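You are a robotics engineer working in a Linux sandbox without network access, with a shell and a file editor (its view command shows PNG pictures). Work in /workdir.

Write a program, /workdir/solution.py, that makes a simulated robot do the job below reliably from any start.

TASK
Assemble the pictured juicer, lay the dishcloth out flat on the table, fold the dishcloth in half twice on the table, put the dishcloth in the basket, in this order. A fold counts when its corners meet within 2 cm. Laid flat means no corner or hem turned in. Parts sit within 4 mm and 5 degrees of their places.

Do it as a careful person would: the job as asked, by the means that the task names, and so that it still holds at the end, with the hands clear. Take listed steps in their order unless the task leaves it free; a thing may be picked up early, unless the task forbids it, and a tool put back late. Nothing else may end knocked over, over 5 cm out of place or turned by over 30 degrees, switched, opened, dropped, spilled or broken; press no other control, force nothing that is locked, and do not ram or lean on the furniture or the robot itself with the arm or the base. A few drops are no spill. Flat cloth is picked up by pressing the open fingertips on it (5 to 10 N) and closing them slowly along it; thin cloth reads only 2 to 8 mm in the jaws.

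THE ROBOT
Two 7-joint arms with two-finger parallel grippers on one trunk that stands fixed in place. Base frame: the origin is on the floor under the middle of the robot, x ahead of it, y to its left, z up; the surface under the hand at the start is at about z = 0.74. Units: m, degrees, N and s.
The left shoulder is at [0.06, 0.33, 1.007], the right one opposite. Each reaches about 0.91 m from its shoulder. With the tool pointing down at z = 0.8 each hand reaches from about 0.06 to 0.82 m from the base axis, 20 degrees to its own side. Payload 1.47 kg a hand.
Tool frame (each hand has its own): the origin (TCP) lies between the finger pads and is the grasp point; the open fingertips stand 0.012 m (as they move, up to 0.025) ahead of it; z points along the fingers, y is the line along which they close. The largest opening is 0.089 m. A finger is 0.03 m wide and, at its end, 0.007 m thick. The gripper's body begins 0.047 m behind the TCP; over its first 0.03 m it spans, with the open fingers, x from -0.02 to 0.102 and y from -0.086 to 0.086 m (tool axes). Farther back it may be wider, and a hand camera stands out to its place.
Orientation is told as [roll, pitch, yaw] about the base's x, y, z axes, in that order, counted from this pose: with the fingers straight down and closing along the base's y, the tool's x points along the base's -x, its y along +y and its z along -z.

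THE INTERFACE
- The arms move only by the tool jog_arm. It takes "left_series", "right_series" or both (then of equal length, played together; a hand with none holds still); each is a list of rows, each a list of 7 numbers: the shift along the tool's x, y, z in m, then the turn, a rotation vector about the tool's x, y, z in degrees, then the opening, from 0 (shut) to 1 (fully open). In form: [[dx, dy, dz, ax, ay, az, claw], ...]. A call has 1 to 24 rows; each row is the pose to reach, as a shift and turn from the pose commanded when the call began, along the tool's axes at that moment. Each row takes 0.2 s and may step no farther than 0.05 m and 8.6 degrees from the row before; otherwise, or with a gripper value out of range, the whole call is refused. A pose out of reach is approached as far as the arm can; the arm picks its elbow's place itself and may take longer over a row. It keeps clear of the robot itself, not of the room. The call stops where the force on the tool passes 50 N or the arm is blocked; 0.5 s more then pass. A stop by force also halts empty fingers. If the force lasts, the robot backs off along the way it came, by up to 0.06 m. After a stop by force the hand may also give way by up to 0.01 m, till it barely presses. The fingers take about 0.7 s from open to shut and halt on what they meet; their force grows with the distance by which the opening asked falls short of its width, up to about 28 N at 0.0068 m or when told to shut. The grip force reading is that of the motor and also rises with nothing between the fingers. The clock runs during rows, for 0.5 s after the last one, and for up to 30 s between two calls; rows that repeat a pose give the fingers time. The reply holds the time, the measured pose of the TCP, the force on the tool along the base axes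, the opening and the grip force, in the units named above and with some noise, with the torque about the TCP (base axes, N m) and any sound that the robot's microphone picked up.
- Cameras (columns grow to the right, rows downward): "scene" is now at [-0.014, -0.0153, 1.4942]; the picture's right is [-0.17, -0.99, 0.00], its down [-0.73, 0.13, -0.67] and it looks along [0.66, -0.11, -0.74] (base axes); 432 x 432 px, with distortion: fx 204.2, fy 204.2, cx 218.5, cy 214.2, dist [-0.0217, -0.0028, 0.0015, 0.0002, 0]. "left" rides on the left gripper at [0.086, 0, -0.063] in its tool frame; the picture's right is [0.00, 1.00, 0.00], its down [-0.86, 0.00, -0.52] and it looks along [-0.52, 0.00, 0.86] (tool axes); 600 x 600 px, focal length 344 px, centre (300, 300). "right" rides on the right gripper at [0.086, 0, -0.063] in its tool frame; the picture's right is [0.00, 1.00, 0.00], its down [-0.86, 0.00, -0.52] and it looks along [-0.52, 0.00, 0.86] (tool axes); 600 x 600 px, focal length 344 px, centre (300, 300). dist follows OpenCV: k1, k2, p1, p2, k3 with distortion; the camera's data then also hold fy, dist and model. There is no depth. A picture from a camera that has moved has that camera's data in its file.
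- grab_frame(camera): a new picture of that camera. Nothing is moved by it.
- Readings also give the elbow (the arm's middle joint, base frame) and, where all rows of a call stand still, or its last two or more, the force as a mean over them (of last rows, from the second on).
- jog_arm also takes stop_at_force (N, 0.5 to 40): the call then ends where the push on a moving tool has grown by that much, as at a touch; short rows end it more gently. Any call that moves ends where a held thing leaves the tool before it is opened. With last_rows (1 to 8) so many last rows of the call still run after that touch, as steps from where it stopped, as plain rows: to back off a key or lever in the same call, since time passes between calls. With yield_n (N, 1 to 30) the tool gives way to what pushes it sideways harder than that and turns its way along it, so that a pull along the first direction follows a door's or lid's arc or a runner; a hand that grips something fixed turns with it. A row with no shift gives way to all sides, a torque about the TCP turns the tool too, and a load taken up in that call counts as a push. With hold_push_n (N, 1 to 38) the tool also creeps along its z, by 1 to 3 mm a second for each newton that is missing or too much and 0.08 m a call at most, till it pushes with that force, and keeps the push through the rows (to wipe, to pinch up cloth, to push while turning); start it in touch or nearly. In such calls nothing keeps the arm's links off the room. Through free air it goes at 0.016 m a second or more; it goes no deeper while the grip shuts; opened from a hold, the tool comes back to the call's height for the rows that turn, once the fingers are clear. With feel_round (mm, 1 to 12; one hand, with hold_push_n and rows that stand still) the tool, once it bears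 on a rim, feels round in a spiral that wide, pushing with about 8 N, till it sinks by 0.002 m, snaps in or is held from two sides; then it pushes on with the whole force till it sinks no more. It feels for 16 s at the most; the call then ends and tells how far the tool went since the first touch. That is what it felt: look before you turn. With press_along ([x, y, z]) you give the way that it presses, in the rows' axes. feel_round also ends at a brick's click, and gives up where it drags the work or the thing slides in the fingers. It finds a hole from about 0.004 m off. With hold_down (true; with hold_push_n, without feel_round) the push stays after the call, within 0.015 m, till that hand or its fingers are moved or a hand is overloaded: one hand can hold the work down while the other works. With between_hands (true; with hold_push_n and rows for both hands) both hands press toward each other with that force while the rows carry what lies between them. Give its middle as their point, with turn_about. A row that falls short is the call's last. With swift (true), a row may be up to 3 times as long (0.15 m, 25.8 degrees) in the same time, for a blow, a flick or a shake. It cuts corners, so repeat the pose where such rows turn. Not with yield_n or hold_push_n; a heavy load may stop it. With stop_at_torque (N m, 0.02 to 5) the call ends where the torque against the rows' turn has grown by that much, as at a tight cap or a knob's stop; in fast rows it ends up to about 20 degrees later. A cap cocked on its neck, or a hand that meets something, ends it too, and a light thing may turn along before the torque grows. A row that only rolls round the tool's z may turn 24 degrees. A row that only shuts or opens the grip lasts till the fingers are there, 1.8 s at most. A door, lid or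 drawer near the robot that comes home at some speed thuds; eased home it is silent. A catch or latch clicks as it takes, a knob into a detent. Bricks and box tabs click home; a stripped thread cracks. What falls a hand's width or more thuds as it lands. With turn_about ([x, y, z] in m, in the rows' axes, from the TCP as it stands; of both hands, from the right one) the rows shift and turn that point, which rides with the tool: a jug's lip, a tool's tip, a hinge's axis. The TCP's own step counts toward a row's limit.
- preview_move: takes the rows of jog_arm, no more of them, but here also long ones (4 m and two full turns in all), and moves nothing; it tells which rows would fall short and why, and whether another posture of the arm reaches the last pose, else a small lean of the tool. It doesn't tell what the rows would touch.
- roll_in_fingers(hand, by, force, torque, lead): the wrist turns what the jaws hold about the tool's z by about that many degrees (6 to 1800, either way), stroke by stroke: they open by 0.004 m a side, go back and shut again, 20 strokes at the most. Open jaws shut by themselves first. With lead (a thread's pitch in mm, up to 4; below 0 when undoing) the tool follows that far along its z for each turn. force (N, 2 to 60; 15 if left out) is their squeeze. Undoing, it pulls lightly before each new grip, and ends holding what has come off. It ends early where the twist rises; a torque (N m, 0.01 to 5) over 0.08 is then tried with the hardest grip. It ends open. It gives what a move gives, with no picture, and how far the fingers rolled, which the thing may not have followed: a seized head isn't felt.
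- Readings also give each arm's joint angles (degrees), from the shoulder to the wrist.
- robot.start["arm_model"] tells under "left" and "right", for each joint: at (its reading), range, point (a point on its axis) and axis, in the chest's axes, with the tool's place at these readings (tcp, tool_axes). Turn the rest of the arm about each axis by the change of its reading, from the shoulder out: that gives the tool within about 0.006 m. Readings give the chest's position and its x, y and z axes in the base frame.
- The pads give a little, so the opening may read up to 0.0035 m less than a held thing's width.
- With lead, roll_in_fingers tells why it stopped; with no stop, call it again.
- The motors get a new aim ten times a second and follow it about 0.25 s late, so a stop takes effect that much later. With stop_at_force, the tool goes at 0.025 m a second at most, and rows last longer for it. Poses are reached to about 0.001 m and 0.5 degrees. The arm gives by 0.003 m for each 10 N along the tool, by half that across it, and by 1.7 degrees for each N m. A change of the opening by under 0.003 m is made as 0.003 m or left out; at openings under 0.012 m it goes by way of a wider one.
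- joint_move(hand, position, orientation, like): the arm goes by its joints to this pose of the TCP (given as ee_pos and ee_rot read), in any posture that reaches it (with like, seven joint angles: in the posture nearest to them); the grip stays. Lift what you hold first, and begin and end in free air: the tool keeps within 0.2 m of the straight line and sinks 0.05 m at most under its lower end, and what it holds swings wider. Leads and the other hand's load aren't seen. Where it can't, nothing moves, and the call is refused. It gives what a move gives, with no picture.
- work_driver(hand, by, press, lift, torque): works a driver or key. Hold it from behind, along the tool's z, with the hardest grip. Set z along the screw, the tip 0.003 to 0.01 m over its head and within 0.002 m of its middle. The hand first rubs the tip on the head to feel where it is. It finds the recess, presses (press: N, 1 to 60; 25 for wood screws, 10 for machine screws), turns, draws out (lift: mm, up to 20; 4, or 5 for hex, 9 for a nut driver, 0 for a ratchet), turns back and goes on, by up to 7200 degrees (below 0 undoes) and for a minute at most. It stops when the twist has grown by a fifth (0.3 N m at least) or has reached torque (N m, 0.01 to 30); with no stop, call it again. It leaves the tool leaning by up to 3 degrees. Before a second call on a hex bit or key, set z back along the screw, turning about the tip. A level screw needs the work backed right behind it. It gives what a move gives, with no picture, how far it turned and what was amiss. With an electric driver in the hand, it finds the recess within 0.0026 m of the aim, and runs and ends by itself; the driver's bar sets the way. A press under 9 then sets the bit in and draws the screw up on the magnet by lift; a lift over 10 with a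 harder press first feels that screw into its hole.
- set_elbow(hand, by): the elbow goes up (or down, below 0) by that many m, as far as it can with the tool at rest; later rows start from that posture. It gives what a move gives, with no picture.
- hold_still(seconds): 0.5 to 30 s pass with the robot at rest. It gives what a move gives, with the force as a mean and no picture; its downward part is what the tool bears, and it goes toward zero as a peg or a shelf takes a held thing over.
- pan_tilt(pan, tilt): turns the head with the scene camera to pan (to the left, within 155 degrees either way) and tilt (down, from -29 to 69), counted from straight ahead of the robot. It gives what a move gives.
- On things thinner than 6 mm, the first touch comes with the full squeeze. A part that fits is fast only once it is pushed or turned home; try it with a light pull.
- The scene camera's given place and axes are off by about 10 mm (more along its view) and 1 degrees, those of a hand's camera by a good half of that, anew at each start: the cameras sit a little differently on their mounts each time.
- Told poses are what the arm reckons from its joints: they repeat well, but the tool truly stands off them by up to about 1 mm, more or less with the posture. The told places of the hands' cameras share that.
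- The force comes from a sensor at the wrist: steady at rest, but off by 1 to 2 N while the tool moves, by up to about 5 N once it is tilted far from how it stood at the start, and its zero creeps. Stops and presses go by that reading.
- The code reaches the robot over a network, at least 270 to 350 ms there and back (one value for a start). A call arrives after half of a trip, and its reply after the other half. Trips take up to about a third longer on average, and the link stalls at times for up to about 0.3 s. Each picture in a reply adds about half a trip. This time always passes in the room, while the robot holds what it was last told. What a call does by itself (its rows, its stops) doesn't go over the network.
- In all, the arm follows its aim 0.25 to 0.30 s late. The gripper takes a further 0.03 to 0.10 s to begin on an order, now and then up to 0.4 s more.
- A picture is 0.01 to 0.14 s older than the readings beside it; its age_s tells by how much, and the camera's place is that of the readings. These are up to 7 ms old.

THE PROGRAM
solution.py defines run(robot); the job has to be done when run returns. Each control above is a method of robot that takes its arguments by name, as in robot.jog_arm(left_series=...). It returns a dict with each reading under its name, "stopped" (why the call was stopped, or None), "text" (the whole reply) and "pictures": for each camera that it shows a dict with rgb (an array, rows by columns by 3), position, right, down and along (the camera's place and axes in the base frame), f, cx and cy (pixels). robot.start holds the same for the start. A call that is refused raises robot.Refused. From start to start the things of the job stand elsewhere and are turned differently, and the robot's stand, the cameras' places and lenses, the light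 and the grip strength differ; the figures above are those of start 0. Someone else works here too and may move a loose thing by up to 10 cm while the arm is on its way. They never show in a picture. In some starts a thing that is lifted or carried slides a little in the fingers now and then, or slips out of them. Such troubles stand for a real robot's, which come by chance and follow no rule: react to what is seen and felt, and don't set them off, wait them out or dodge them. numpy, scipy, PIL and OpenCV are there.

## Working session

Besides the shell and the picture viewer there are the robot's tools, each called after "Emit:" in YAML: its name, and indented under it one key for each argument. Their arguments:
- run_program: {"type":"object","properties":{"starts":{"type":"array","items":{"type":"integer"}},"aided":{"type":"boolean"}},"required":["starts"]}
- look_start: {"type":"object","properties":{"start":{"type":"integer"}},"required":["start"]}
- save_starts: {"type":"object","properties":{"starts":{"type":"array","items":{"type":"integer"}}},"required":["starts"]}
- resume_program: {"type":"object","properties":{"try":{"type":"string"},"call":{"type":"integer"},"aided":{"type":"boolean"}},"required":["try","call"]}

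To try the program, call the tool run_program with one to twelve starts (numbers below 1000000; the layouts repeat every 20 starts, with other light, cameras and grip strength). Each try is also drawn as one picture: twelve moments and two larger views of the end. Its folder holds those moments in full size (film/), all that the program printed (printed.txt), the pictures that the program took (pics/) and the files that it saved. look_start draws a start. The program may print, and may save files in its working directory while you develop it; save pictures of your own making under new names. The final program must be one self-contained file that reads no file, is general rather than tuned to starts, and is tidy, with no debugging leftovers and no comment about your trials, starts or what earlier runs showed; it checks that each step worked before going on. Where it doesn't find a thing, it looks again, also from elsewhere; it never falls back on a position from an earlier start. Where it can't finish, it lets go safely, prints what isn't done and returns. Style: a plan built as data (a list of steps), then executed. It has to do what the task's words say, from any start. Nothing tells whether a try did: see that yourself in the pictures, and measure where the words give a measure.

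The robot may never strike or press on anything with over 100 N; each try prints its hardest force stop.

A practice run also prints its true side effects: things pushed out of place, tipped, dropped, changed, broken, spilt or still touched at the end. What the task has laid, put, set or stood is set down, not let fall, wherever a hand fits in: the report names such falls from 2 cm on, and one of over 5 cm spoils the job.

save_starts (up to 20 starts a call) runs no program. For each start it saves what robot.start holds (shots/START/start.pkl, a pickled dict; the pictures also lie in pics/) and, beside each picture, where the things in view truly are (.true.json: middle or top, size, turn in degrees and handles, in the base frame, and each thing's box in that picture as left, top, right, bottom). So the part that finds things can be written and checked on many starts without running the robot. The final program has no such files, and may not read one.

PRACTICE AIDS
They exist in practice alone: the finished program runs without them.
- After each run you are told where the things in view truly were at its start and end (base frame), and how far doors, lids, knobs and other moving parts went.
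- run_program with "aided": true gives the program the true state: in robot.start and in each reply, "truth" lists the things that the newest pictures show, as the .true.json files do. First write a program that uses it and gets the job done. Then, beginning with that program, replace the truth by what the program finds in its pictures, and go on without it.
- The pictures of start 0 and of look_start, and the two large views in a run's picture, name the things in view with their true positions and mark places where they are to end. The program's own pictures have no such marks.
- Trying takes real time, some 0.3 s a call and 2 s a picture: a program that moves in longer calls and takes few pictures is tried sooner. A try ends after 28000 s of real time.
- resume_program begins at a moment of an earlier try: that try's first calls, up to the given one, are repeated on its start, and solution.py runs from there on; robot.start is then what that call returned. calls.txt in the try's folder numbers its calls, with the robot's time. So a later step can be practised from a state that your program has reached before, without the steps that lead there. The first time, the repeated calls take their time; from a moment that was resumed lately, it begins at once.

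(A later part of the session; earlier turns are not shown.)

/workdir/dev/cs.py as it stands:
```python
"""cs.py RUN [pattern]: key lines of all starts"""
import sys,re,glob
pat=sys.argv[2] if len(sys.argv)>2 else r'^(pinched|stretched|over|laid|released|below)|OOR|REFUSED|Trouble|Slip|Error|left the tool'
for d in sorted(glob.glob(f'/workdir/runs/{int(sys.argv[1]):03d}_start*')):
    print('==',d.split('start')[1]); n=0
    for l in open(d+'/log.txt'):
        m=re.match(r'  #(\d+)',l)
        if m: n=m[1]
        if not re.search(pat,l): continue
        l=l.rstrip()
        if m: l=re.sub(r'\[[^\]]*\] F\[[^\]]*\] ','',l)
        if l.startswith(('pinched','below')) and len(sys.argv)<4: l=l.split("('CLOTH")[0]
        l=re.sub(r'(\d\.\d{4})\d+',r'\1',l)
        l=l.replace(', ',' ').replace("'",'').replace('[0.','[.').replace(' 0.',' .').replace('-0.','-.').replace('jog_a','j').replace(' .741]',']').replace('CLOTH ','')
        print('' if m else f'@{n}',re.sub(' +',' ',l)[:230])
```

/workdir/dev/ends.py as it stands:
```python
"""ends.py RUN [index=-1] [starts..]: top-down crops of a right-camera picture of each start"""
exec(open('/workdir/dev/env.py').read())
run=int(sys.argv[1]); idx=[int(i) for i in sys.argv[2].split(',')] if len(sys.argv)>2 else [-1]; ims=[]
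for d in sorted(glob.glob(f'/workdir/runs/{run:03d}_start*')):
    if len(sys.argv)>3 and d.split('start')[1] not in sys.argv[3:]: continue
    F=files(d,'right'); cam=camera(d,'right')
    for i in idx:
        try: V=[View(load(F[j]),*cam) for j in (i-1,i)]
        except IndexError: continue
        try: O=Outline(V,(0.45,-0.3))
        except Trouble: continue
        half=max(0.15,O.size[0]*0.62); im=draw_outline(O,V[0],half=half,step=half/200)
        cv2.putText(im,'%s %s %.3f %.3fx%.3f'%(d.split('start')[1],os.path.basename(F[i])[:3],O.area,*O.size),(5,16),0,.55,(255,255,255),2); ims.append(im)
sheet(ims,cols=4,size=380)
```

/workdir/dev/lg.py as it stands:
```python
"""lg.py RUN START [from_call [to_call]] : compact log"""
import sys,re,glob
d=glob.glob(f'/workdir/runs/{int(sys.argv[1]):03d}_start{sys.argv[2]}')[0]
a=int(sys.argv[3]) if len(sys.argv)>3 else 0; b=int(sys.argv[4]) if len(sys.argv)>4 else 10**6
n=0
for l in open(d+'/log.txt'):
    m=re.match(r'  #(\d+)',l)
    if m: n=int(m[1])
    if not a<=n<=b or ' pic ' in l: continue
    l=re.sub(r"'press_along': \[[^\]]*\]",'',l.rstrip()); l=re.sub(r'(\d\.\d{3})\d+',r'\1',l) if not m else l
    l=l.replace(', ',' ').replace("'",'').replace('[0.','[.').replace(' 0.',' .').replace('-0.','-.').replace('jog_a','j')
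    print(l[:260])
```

Emit:
run_program:
  starts: [20,21,22,24,26,28,29,31]
  aided: true

```text
start 20: the program ran to its end; ended at 168 s after 67 calls; force stops 0; side effects: none; picture: runs/018_start20/film.png
truly, at the start (base frame, m): juicer stand middle [0.383, -0.042, 0.754], turned -106.0 degrees; juice cup middle [0.483, 0.335, 0.781], turned 10.0 degrees; pip strainer middle [0.307, 0.33, 0.757], turned -90.0 degrees; pulp sieve middle [0.546, 0.028, 0.753], turned 111.0 degrees; lemon cone middle [0.37, 0.21, 0.771], turned -90.0 degrees; dust dome middle [0.487, 0.19, 0.778], turned -90.0 degrees; lime cone middle [0.31, 0.162, 0.761], turned -90.0 degrees; dome grip middle [0.275, 0.226, 0.755], turned -90.0 degrees; dishcloth middle [0.365, -0.425, 0.756], its own corners [[0.492, -0.39, 0.741], [0.434, -0.548, 0.741], [0.263, -0.408, 0.741], [0.329, -0.265, 0.741]], 42% lying open; table top [0.585, 0.165, 0.74], turned 90.0 degrees; linen tray top [0.771, -0.402, 0.745], turned -116.0 degrees; draining tray middle [0.395, 0.262, 0.746], turned -90.0 degrees; leaflet middle [0.715, 0.02, 0.873], turned -90.0 degrees; basket middle [0.771, -0.402, 0.76], turned -116.0 degrees
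truly, at the end (base frame, m): juicer stand middle [0.383, -0.042, 0.754], turned -106.0 degrees; juice cup middle [0.483, 0.335, 0.781], turned 10.0 degrees; pip strainer middle [0.307, 0.33, 0.757], turned -90.0 degrees; pulp sieve middle [0.546, 0.028, 0.753], turned 111.0 degrees; lemon cone middle [0.37, 0.21, 0.771], turned -90.0 degrees; dust dome middle [0.487, 0.19, 0.778], turned -90.0 degrees; lime cone middle [0.31, 0.162, 0.761], turned -90.0 degrees; dome grip middle [0.275, 0.226, 0.755], turned -90.0 degrees; dishcloth middle [0.359, -0.286, 0.746], its own corners [[0.506, -0.167, 0.741], [0.434, -0.481, 0.743], [0.172, -0.351, 0.741], [0.258, -0.135, 0.742]], 68% lying open; table top [0.585, 0.165, 0.74], turned 90.0 degrees; linen tray top [0.771, -0.402, 0.745], turned -116.0 degrees

start 21: the program ran to its end; ended at 161 s after 67 calls; force stops 0; side effects: none; picture: runs/018_start21/film.png
truly, at the start (base frame, m): juicer stand middle [0.459, 0.149, 0.754], turned 21.0 degrees; juice cup middle [0.63, 0.479, 0.781], turned 11.0 degrees; pip strainer middle [0.454, 0.47, 0.757], turned -89.0 degrees; pulp sieve middle [0.651, 0.135, 0.753], turned 15.0 degrees; lemon cone middle [0.52, 0.352, 0.771], turned -89.0 degrees; dust dome middle [0.638, 0.334, 0.778], turned -89.0 degrees; lime cone middle [0.461, 0.302, 0.761], turned -89.0 degrees; dome grip middle [0.425, 0.365, 0.755], turned -89.0 degrees; dishcloth middle [0.515, -0.263, 0.755], its own corners [[0.676, -0.249, 0.741], [0.618, -0.372, 0.741], [0.367, -0.291, 0.741], [0.464, -0.093, 0.741]], 44% lying open; table top [0.735, 0.315, 0.74], turned 90.0 degrees; linen tray top [0.839, -0.284, 0.745], turned -103.0 degrees; draining tray middle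 [0.544, 0.404, 0.746], turned -89.0 degrees
truly, at the end (base frame, m): juicer stand middle [0.459, 0.149, 0.754], turned 21.0 degrees; juice cup middle [0.63, 0.479, 0.781], turned 11.0 degrees; pip strainer middle [0.454, 0.47, 0.757], turned -89.0 degrees; pulp sieve middle [0.651, 0.135, 0.753], turned 15.0 degrees; lemon cone middle [0.52, 0.352, 0.771], turned -89.0 degrees; dust dome middle [0.638, 0.334, 0.778], turned -89.0 degrees; lime cone middle [0.461, 0.302, 0.761], turned -89.0 degrees; dome grip middle [0.425, 0.365, 0.755], turned -89.0 degrees; dishcloth middle [0.485, -0.23, 0.745], its own corners [[0.626, -0.095, 0.762], [0.551, -0.443, 0.743], [0.304, -0.322, 0.706], [0.376, -0.1, 0.744]], 76% lying open; table top [0.735, 0.315, 0.74], turned 90.0 degrees; linen tray top [0.839, -0.284, 0.745], turned -103.0 degrees; basket middle [0.839, -0.284, 0.76], turned -103.0 degrees

start 22: the program ran to its end; ended at 157 s after 67 calls; force stops 0; side effects: none; picture: runs/018_start22/film.png
truly, at the start (base frame, m): juicer stand middle [0.43, 0.047, 0.754], turned -60.0 degrees; juice cup middle [0.573, 0.429, 0.781], turned 12.0 degrees; pip strainer middle [0.397, 0.419, 0.757], turned -88.0 degrees; pulp sieve middle [0.64, 0.087, 0.753], turned 80.0 degrees; lemon cone middle [0.464, 0.301, 0.771], turned -88.0 degrees; dust dome middle [0.581, 0.284, 0.778], turned -88.0 degrees; lime cone middle [0.405, 0.251, 0.761], turned -88.0 degrees; dome grip middle [0.368, 0.314, 0.755], turned -88.0 degrees; dishcloth middle [0.467, -0.27, 0.755], its own corners [[0.623, -0.24, 0.741], [0.557, -0.403, 0.741], [0.338, -0.27, 0.741], [0.417, -0.104, 0.741]], 45% lying open; table top [0.685, 0.265, 0.74], turned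 90.0 degrees; linen tray top [0.742, -0.302, 0.745], turned -81.0 degrees; draining tray middle [0.487, 0.354, 0.746], turned -88.0 degrees; basket middle [0.742, -0.302, 0.76], turned -81.0 degrees
truly, at the end (base frame, m): juicer stand middle [0.43, 0.047, 0.754], turned -60.0 degrees; juice cup middle [0.573, 0.429, 0.781], turned 12.0 degrees; pip strainer middle [0.397, 0.419, 0.757], turned -88.0 degrees; pulp sieve middle [0.64, 0.087, 0.753], turned 80.0 degrees; lemon cone middle [0.464, 0.301, 0.771], turned -88.0 degrees; dust dome middle [0.581, 0.284, 0.778], turned -88.0 degrees; lime cone middle [0.405, 0.251, 0.761], turned -88.0 degrees; dome grip middle [0.368, 0.314, 0.755], turned -88.0 degrees; dishcloth middle [0.465, -0.222, 0.744], its own corners [[0.615, -0.093, 0.741], [0.593, -0.342, 0.741], [0.305, -0.323, 0.741], [0.333, -0.074, 0.741]], 74% lying open; table top [0.685, 0.265, 0.74], turned 90.0 degrees; linen tray top [0.742, -0.302, 0.745], turned -81.0 degrees; basket middle [0.742, -0.302, 0.76], turned -81.0 degrees

start 24: the program ran to its end; ended at 164 s after 66 calls; force stops 0; side effects: none; picture: runs/018_start24/film.png
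truly, at the start (base frame, m): juicer stand middle [0.409, 0.132, 0.754], turned -135.0 degrees; juice cup middle [0.533, 0.485, 0.781], turned 10.0 degrees; pip strainer middle [0.357, 0.48, 0.757], turned -90.0 degrees; pulp sieve middle [0.585, 0.166, 0.753], turned 167.0 degrees; lemon cone middle [0.42, 0.36, 0.771], turned -90.0 degrees; dust dome middle [0.537, 0.34, 0.778], turned -90.0 degrees; lime cone middle [0.36, 0.312, 0.761], turned -90.0 degrees; dome grip middle [0.325, 0.376, 0.755], turned -90.0 degrees; dishcloth middle [0.435, -0.23, 0.756], its own corners [[0.542, -0.156, 0.741], [0.561, -0.325, 0.741], [0.343, -0.262, 0.741], [0.327, -0.099, 0.741]], 42% lying open; table top [0.635, 0.315, 0.74], turned 90.0 degrees; linen tray top [0.765, -0.295, 0.745], turned -77.0 degrees; draining tray middle [0.445, 0.412, 0.746], turned -90.0 degrees; leaflet middle [0.767, 0.165, 0.873], turned -88.0 degrees; basket middle [0.765, -0.295, 0.76], turned -77.0 degrees
truly, at the end (base frame, m): juicer stand middle [0.409, 0.132, 0.754], turned -135.0 degrees; juice cup middle [0.533, 0.485, 0.781], turned 10.0 degrees; pip strainer middle [0.357, 0.48, 0.757], turned -90.0 degrees; pulp sieve middle [0.585, 0.166, 0.753], turned 167.0 degrees; lemon cone middle [0.42, 0.36, 0.771], turned -90.0 degrees; dust dome middle [0.537, 0.34, 0.778], turned -90.0 degrees; lime cone middle [0.36, 0.312, 0.761], turned -90.0 degrees; dome grip middle [0.325, 0.376, 0.755], turned -90.0 degrees; dishcloth middle [0.451, -0.186, 0.752], its own corners [[0.523, -0.092, 0.741], [0.543, -0.203, 0.741], [0.423, -0.349, 0.741], [0.269, -0.117, 0.741]], 44% lying open; table top [0.635, 0.315, 0.74], turned 90.0 degrees; linen tray top [0.765, -0.295, 0.745],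 turned -77.0 degrees; draining tray middle [0.445, 0.412, 0.746], turned -90.0 degrees

start 26: the program ran to its end; ended at 127 s after 56 calls; force stops 0; side effects: none; picture: runs/018_start26/film.png
truly, at the start (base frame, m): juicer stand middle [0.442, -0.045, 0.754], turned -112.0 degrees; juice cup middle [0.583, 0.335, 0.781], turned 10.0 degrees; pip strainer middle [0.407, 0.33, 0.757], turned -90.0 degrees; pulp sieve middle [0.615, -0.029, 0.753], turned -109.0 degrees; lemon cone middle [0.47, 0.21, 0.771], turned -90.0 degrees; dust dome middle [0.587, 0.19, 0.778], turned -90.0 degrees; lime cone middle [0.41, 0.162, 0.761], turned -90.0 degrees; dome grip middle [0.375, 0.226, 0.755], turned -90.0 degrees; dishcloth middle [0.471, -0.455, 0.75], its own corners [[0.592, -0.414, 0.741], [0.554, -0.567, 0.741], [0.348, -0.469, 0.741], [0.396, -0.295, 0.741]], 45% lying open; table top [0.685, 0.165, 0.74], turned 90.0 degrees; linen tray top [0.85, -0.393, 0.745], turned -72.0 degrees; draining tray middle [0.495, 0.262, 0.746], turned -90.0 degrees; leaflet middle [0.809, 0.028, 0.873], turned -86.0 degrees
truly, at the end (base frame, m): juicer stand middle [0.442, -0.045, 0.754], turned -112.0 degrees; juice cup middle [0.583, 0.335, 0.781], turned 10.0 degrees; pip strainer middle [0.407, 0.33, 0.757], turned -90.0 degrees; pulp sieve middle [0.615, -0.029, 0.753], turned -109.0 degrees; lemon cone middle [0.47, 0.21, 0.771], turned -90.0 degrees; dust dome middle [0.587, 0.19, 0.778], turned -90.0 degrees; lime cone middle [0.41, 0.162, 0.761], turned -90.0 degrees; dome grip middle [0.375, 0.226, 0.755], turned -90.0 degrees; dishcloth middle [0.47, -0.456, 0.75], its own corners [[0.589, -0.426, 0.741], [0.554, -0.567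, 0.741], [0.348, -0.469, 0.741], [0.394, -0.295, 0.741]], 44% lying open; table top [0.685, 0.165, 0.74], turned 90.0 degrees; linen tray top [0.85, -0.393, 0.745], turned -72.0 degrees

start 28: the program ran to its end; ended at 155 s after 66 calls; force stops 0; side effects: none; picture: runs/018_start28/film.png
truly, at the start (base frame, m): juicer stand middle [0.386, 0.048, 0.754], turned -89.0 degrees; juice cup middle [0.47, 0.43, 0.781], turned 10.0 degrees; pip strainer middle [0.295, 0.425, 0.757], turned -90.0 degrees; pulp sieve middle [0.53, 0.093, 0.753], turned 83.0 degrees; lemon cone middle [0.357, 0.305, 0.771], turned -90.0 degrees; dust dome middle [0.474, 0.285, 0.778], turned -90.0 degrees; lime cone middle [0.297, 0.257, 0.761], turned -90.0 degrees; dome grip middle [0.262, 0.322, 0.755], turned -90.0 degrees; dishcloth middle [0.362, -0.258, 0.752], its own corners [[0.523, -0.241, 0.741], [0.454, -0.385, 0.741], [0.238, -0.25, 0.741], [0.302, -0.087, 0.741]], 47% lying open; table top [0.585, 0.265, 0.74], turned 90.0 degrees; linen tray top [0.657, -0.336, 0.745], turned -109.0 degrees; draining tray middle [0.382, 0.357, 0.746], turned -90.0 degrees; basket middle [0.657, -0.336, 0.76], turned -109.0 degrees; leaflet middle [0.718, 0.111, 0.873], turned -96.0 degrees
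truly, at the end (base frame, m): juicer stand middle [0.386, 0.048, 0.754], turned -89.0 degrees; juice cup middle [0.47, 0.43, 0.781], turned 10.0 degrees; pip strainer middle [0.295, 0.425, 0.757], turned -90.0 degrees; pulp sieve middle [0.53, 0.093, 0.753], turned 83.0 degrees; lemon cone middle [0.357, 0.305, 0.771], turned -90.0 degrees; dust dome middle [0.474, 0.285, 0.778], turned -90.0 degrees; lime cone middle [0.297, 0.257, 0.761], turned -90.0 degrees; dome grip middle [0.262, 0.322, 0.755], turned -90.0 degrees; dishcloth middle [0.335, -0.235, 0.744], its own corners [[0.511, -0.095, 0.741], [0.407, -0.451, 0.743], [0.182, -0.288, 0.74], [0.22, -0.09, 0.741]], 78% lying open; table top [0.585, 0.265, 0.74], turned 90.0 degrees; linen tray top [0.657, -0.336, 0.745], turned -109.0 degrees; draining tray middle [0.382, 0.357, 0.746], turned -90.0 degrees; basket middle [0.657, -0.336, 0.76], turned -109.0 degrees

start 29: the program ran to its end; ended at 164 s after 66 calls; force stops 0; side effects: none; picture: runs/018_start29/film.png
truly, at the start (base frame, m): juicer stand middle [0.294, 0.15, 0.754], turned 10.0 degrees; juice cup middle [0.473, 0.539, 0.781], turned 5.0 degrees; pip strainer middle [0.297, 0.548, 0.757], turned -95.0 degrees; pulp sieve middle [0.498, 0.203, 0.753], turned -2.0 degrees; lemon cone middle [0.35, 0.424, 0.771], turned -95.0 degrees; dust dome middle [0.465, 0.394, 0.778], turned -95.0 degrees; lime cone middle [0.286, 0.381, 0.761], turned -95.0 degrees; dome grip middle [0.257, 0.448, 0.755], turned -95.0 degrees; dishcloth middle [0.376, -0.181, 0.755], its own corners [[0.505, -0.172, 0.741], [0.451, -0.308, 0.741], [0.265, -0.155, 0.741], [0.333, -0.008, 0.741]], 42% lying open; table top [0.585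, 0.365, 0.74], turned 90.0 degrees; linen tray top [0.695, -0.234, 0.745], turned -62.0 degrees; draining tray middle [0.379, 0.473, 0.746], turned -95.0 degrees; leaflet middle [0.713, 0.235, 0.873], turned -91.0 degrees
truly, at the end (base frame, m): juicer stand middle [0.294, 0.15, 0.754], turned 10.0 degrees; juice cup middle [0.473, 0.539, 0.781], turned 5.0 degrees; pip strainer middle [0.297, 0.548, 0.757], turned -95.0 degrees; pulp sieve middle [0.498, 0.203, 0.753], turned -2.0 degrees; lemon cone middle [0.35, 0.424, 0.771], turned -95.0 degrees; dust dome middle [0.465, 0.394, 0.778], turned -95.0 degrees; lime cone middle [0.286, 0.381, 0.761], turned -95.0 degrees; dishcloth middle [0.355, -0.217, 0.744], its own corners [[0.505, -0.117, 0.741], [0.452, -0.407, 0.747], [0.173, -0.326, 0.744], [0.224, -0.09, 0.741]], 73% lying open; table top [0.585, 0.365, 0.74], turned 90.0 degrees; linen tray top [0.695, -0.234, 0.745], turned -62.0 degrees; draining tray middle [0.379, 0.473, 0.746], turned -95.0 degrees; basket middle [0.695, -0.234, 0.76], turned -62.0 degrees

start 31: the program ran to its end; ended at 165 s after 67 calls; force stops 0; side effects: none; picture: runs/018_start31/film.png
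truly, at the start (base frame, m): juicer stand middle [0.308, -0.037, 0.754], turned -59.0 degrees; juice cup middle [0.465, 0.34, 0.781], turned 11.0 degrees; pip strainer middle [0.289, 0.33, 0.757], turned -89.0 degrees; pulp sieve middle [0.478, -0.001, 0.753], turned -6.0 degrees; lemon cone middle [0.355, 0.212, 0.771], turned -89.0 degrees; dust dome middle [0.473, 0.195, 0.778], turned -89.0 degrees; lime cone middle [0.296, 0.162, 0.761], turned -89.0 degrees; dome grip middle [0.26, 0.225, 0.755], turned -89.0 degrees; dishcloth middle [0.39, -0.387, 0.757], its own corners [[0.493, -0.309, 0.741], [0.507, -0.481, 0.741], [0.284, -0.439, 0.742], [0.269, -0.26, 0.741]], 41% lying open; table top [0.585, 0.165, 0.74], turned 90.0 degrees; linen tray top [0.706, -0.408, 0.745], turned -86.0 degrees; draining tray middle [0.379, 0.264, 0.746], turned -89.0 degrees; basket middle [0.706, -0.408, 0.76], turned -86.0 degrees; leaflet middle [0.717, -0.022, 0.873], turned -93.0 degrees
truly, at the end (base frame, m): juicer stand middle [0.308, -0.037, 0.754], turned -59.0 degrees; juice cup middle [0.465, 0.34, 0.781], turned 11.0 degrees; pip strainer middle [0.289, 0.33, 0.757], turned -89.0 degrees; pulp sieve middle [0.478, -0.001, 0.753], turned -6.0 degrees; lemon cone middle [0.355, 0.212, 0.771], turned -89.0 degrees; dust dome middle [0.473, 0.195, 0.778], turned -89.0 degrees; lime cone middle [0.296, 0.162, 0.761], turned -89.0 degrees; dome grip middle [0.26, 0.225, 0.755], turned -89.0 degrees; dishcloth middle [0.369, -0.279, 0.744], its own corners [[0.463, -0.141, 0.741], [0.472, -0.469, 0.742], [0.198, -0.378, 0.747], [0.224, -0.156, 0.741]], 70% lying open; table top [0.585, 0.165, 0.74], turned 90.0 degrees; linen tray top [0.706, -0.408, 0.745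], turned -86.0 degrees; basket middle [0.706, -0.408, 0.76], turned -86.0 degrees
```

```bash
cd /workdir && python3 dev/ends.py 18 -1; python3 dev/cs.py 018 '^(pinched|hung|stretched|over|laid)|OOR|REFUSED|Trouble|Slip|Error|left the tool' | cut -c1-170 | head -48
```

```text
== 20
@44 pinched right .002 
@51 pinched left .0023 
@53 hung .1211 -.2099 ([[.445 -.26 1.139] [.465 -.295 .801] [.26 -.203 .868] [.292 -.296 1.147]] .16 1.178)
@55 stretched .2014 1.6049 ([[.487 -.26 1.14] [.474 -.306 .799] [.193 -.271 .861] [.258 -.283 1.147]] .15 1.181)
@56 over 5.5511e-17 ([[.466 -.531 1.145] [.444 -.579 .804] [.173 -.509 .874] [.239 -.548 1.154]] .13 1.191)
@57 laid ([[.467 -.176 .74] [.434 -.481 .743] [.172 -.351] [.24 -.177 .749]] .65 .774)
== 21
@44 pinched right .0021 
@51 pinched left .0029 
@53 hung .1594 -.3249 ([[.605 -.202 1.14] [.604 -.23 .798] [.398 -.163 .854] [.434 -.24 1.134]] .16 1.173)
@55 stretched .2260 2.3949 ([[.637 -.201 1.142] [.596 -.252 .785] [.322 -.218 .85] [.401 -.241 1.136]] .14 1.173)
@56 over .0200 ([[.615 -.491 1.148] [.557 -.531 .794] [.287 -.512 .87] [.378 -.515 1.151]] .11 1.189)
@57 laid ([[.616 -.098 .742] [.552 -.443 .743] [.304 -.322 .706] [.373 -.113 .742]] .75 .771)
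== 22
@44 pinched right .0025 
@51 pinched left .0025 
@53 hung .1394 .0499 ([[.559 -.186 1.143] [.584 -.19 .854] [.331 -.213 .85] [.395 -.232 1.138]] .17 1.175)
@55 stretched .2113 2.5899 ([[.595 -.186 1.142] [.621 -.24 .844] [.333 -.247 .84] [.36 -.232 1.137]] .17 1.175)
@56 over .0300 ([[.574 -.485 1.147] [.586 -.558 .847] [.3 -.519 .858] [.337 -.529 1.152]] .14 1.185)
@57 laid ([[.584 -.082] [.593 -.341] [.31 -.321] [.336 -.113 .742]] .69 .772)
== 24
@43 pinched right .004 
@50 pinched left .0022 
@52 hung .1338 .4099 ([[.504 -.209 1.15] [.525 -.217 1.0] [.415 -.287 .857] [.34 -.231 1.138]] .17 1.166)
@54 stretched .1979 2.4899 ([[.534 -.205 1.141] [.566 -.228 .996] [.454 -.245 .856] [.316 -.235 1.132]] .17 1.166)
@55 over .0500 ([[.512 -.526 1.147] [.543 -.547 1.001] [.406 -.586 .869] [.292 -.558 1.152]] .17 1.181)
@56 laid ([[.516 -.101] [.542 -.203] [.423 -.348] [.286 -.119]] .4 .791)
== 26
@44 pinched right .0029 
== 28
@43 pinched right .0027 
@50 pinched left .0027 
@52 hung .1617 .2499 ([[.459 -.2 1.141] [.437 -.241 .787] [.29 -.158 .86] [.285 -.228 1.134]] .19 1.175)
@54 stretched .2061 1.8999 ([[.481 -.2 1.141] [.446 -.251 .787] [.192 -.189 .857] [.264 -.228 1.134]] .17 1.174)
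@55 over .0600 ([[.458 -.53 1.146] [.403 -.572 .795] [.222 -.474 .877] [.243 -.564 1.148]] .14 1.194)
@56 laid ([[.475 -.098] [.407 -.451 .743] [.182 -.288 .74] [.236 -.109]] .75 .769)
== 29
@44 pinched right .003 
@50 pinched left .0022 
@52 hung .1445 -.0514 ([[.467 -.226 1.136] [.488 -.228 .813] [.248 -.271 .855] [.302 -.234 1.143]] .16 1.176)
@54 stretched .2275 1.9966 ([[.51 -.225 1.129] [.486 -.25 .811] [.204 -.263 .854] [.263 -.236 1.14]] .16 1.176)
@55 over .0600 ([[.488 -.553 1.137] [.45 -.574 .819] [.178 -.571 .874] [.236 -.554 1.158]] .13 1.194)
@56 laid ([[.485 -.123 .74] [.452 -.407 .747] [.173 -.326 .744] [.238 -.115]] .71 .776)
== 31
@44 pinched right .0029 
@51 pinched left .0023 
@53 hung .1474 -.1449 ([[.459 -.254 1.131] [.473 -.341 .822] [.198 -.306 .867] [.288 -.283 1.14]] .14 1.18)
```

View /workdir/v/m.png

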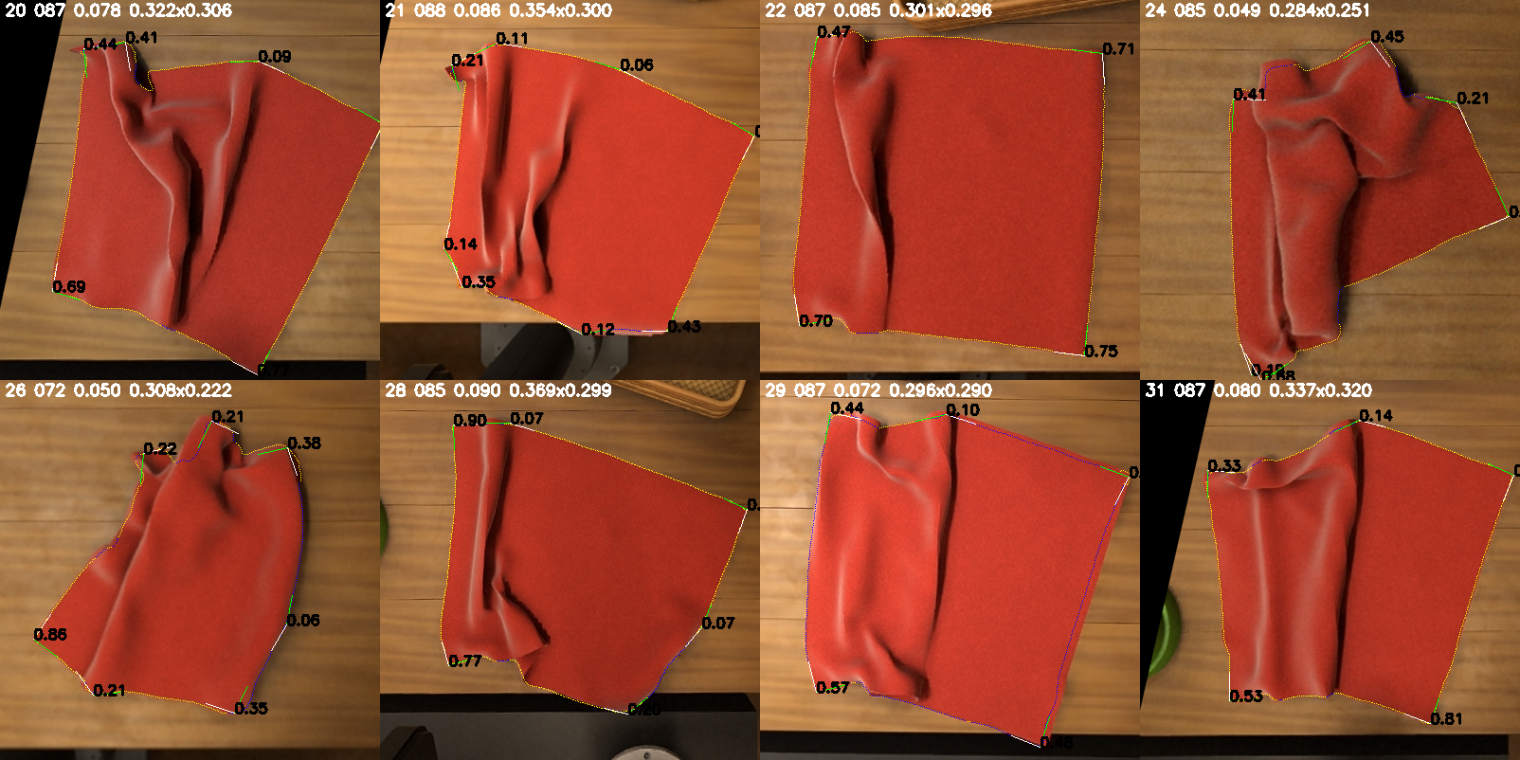

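```bash
cd /workdir && ls runs/018_start28/film; python3 - <<'EOF'
import cv2,glob,numpy as np
ims=[]
for s in (20,21,22,28,29,31):
    fs=sorted(glob.glob(f'runs/018_start{s}/film/*.png'))
    for i in (8,9):
        im=cv2.imread(fs[i]); h=im.shape[0]; ims.append(cv2.resize(im[int(h*.0):int(h*.7),int(h*.3):int(h*1.0)],(380,380),interpolation=cv2.INTER_CUBIC))
cv2.imwrite('v/m.png',np.vstack([np.hstack(ims[i:i+4]) for i in (0,4,8)]))
EOF
python3 dev/lg.py 18 26 44 56 | cut -c1-250
```

```text
00_0s.png
01_12s.png
02_34s.png
03_49s.png
04_62s.png
05_75s.png
06_81s.png
07_96s.png
08_114s.png
09_128s.png
10_147s.png
11_155s.png
  #44 101.0 j 2  r [.5567 -.4118 .7735] [.0 .0 66.8] F[.3 .7 .3] w0.0029
pinched right .002 (CLOTH [[.562 -.411 .741] [.554 -.567 .741] [.348 -.469 .741] [.394 -.295 .741]] .44 .786)
  #45 102.9 j 5  r [.5567 -.4266 .7903] [15.0 -32.0 62.6] F[-.4 .6 .6] w0.0029
  #46 104.8 j 3  l [.3 .55 1.1198] [.2 .0 180.0] F[.12 .12 .05] w0.0452
  #47 106.0 joint 0  l [.3 .55 1.1198] [.2 .0 180.0] F[.1 .2 .1] w0.0452
  #48 108.0 j 5  r [.5563 -.413 .7701] [-.2 .1 67.0] F[-.2 .4 .4] w0.0029
  #49 112.4 j 17 {hold_push_n: 4} r [.5776 -.4212 .7654] [.2 .0 67.1] F[-1.1 .4 3.5] w0.0452
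opened (CLOTH [[.586 -.422 .741] [.554 -.567 .741] [.348 -.469 .741] [.394 -.295 .741]] .44 .783)
  #50 114.1 j 4  r [.5772 -.422 .8238] [.0 .0 67.1] F[-.2 -.1 .0] w0.0448
released (CLOTH [[.589 -.426 .741] [.554 -.567 .741] [.348 -.469 .741] [.394 -.295 .741]] .44 .783)
  #51 116.6 j 8  r [.5774 -.4217 1.0994] [.0 -.1 67.1] F[.2 -.1 -.1] w0.0448
  #52 121.0 joint 0  r [.4182 -.5312 1.1001] [.1 16.1 -179.8] F[.3 .4 .2] w0.0448
  #53 123.2 j 3  r [.4185 -.5312 1.0999] [.1 16.0 -179.8] F[.31 .33 .18] w0.0887
  #55 126.4 joint 0  r [.5156 -.3725 1.0709] [-.1 .3 180.0] F[.0 .3 .0] w0.0887
look (OUT area .050 whole 1 size .308 .223 [(0.319 -.497 .34) (0.409 -.55 .06) (0.514 -.569 .06) (0.589 -.55 .41) (0.615 -.474 .21) (0.581 -.405 .22) (0.395 -.296 .84) (0.338 -.355 .21)] (CLOTH [[.589 -.426 .741] [.554 -.567 .741] [.348 -.469 .741] [
wall 225 sim 126.4
```

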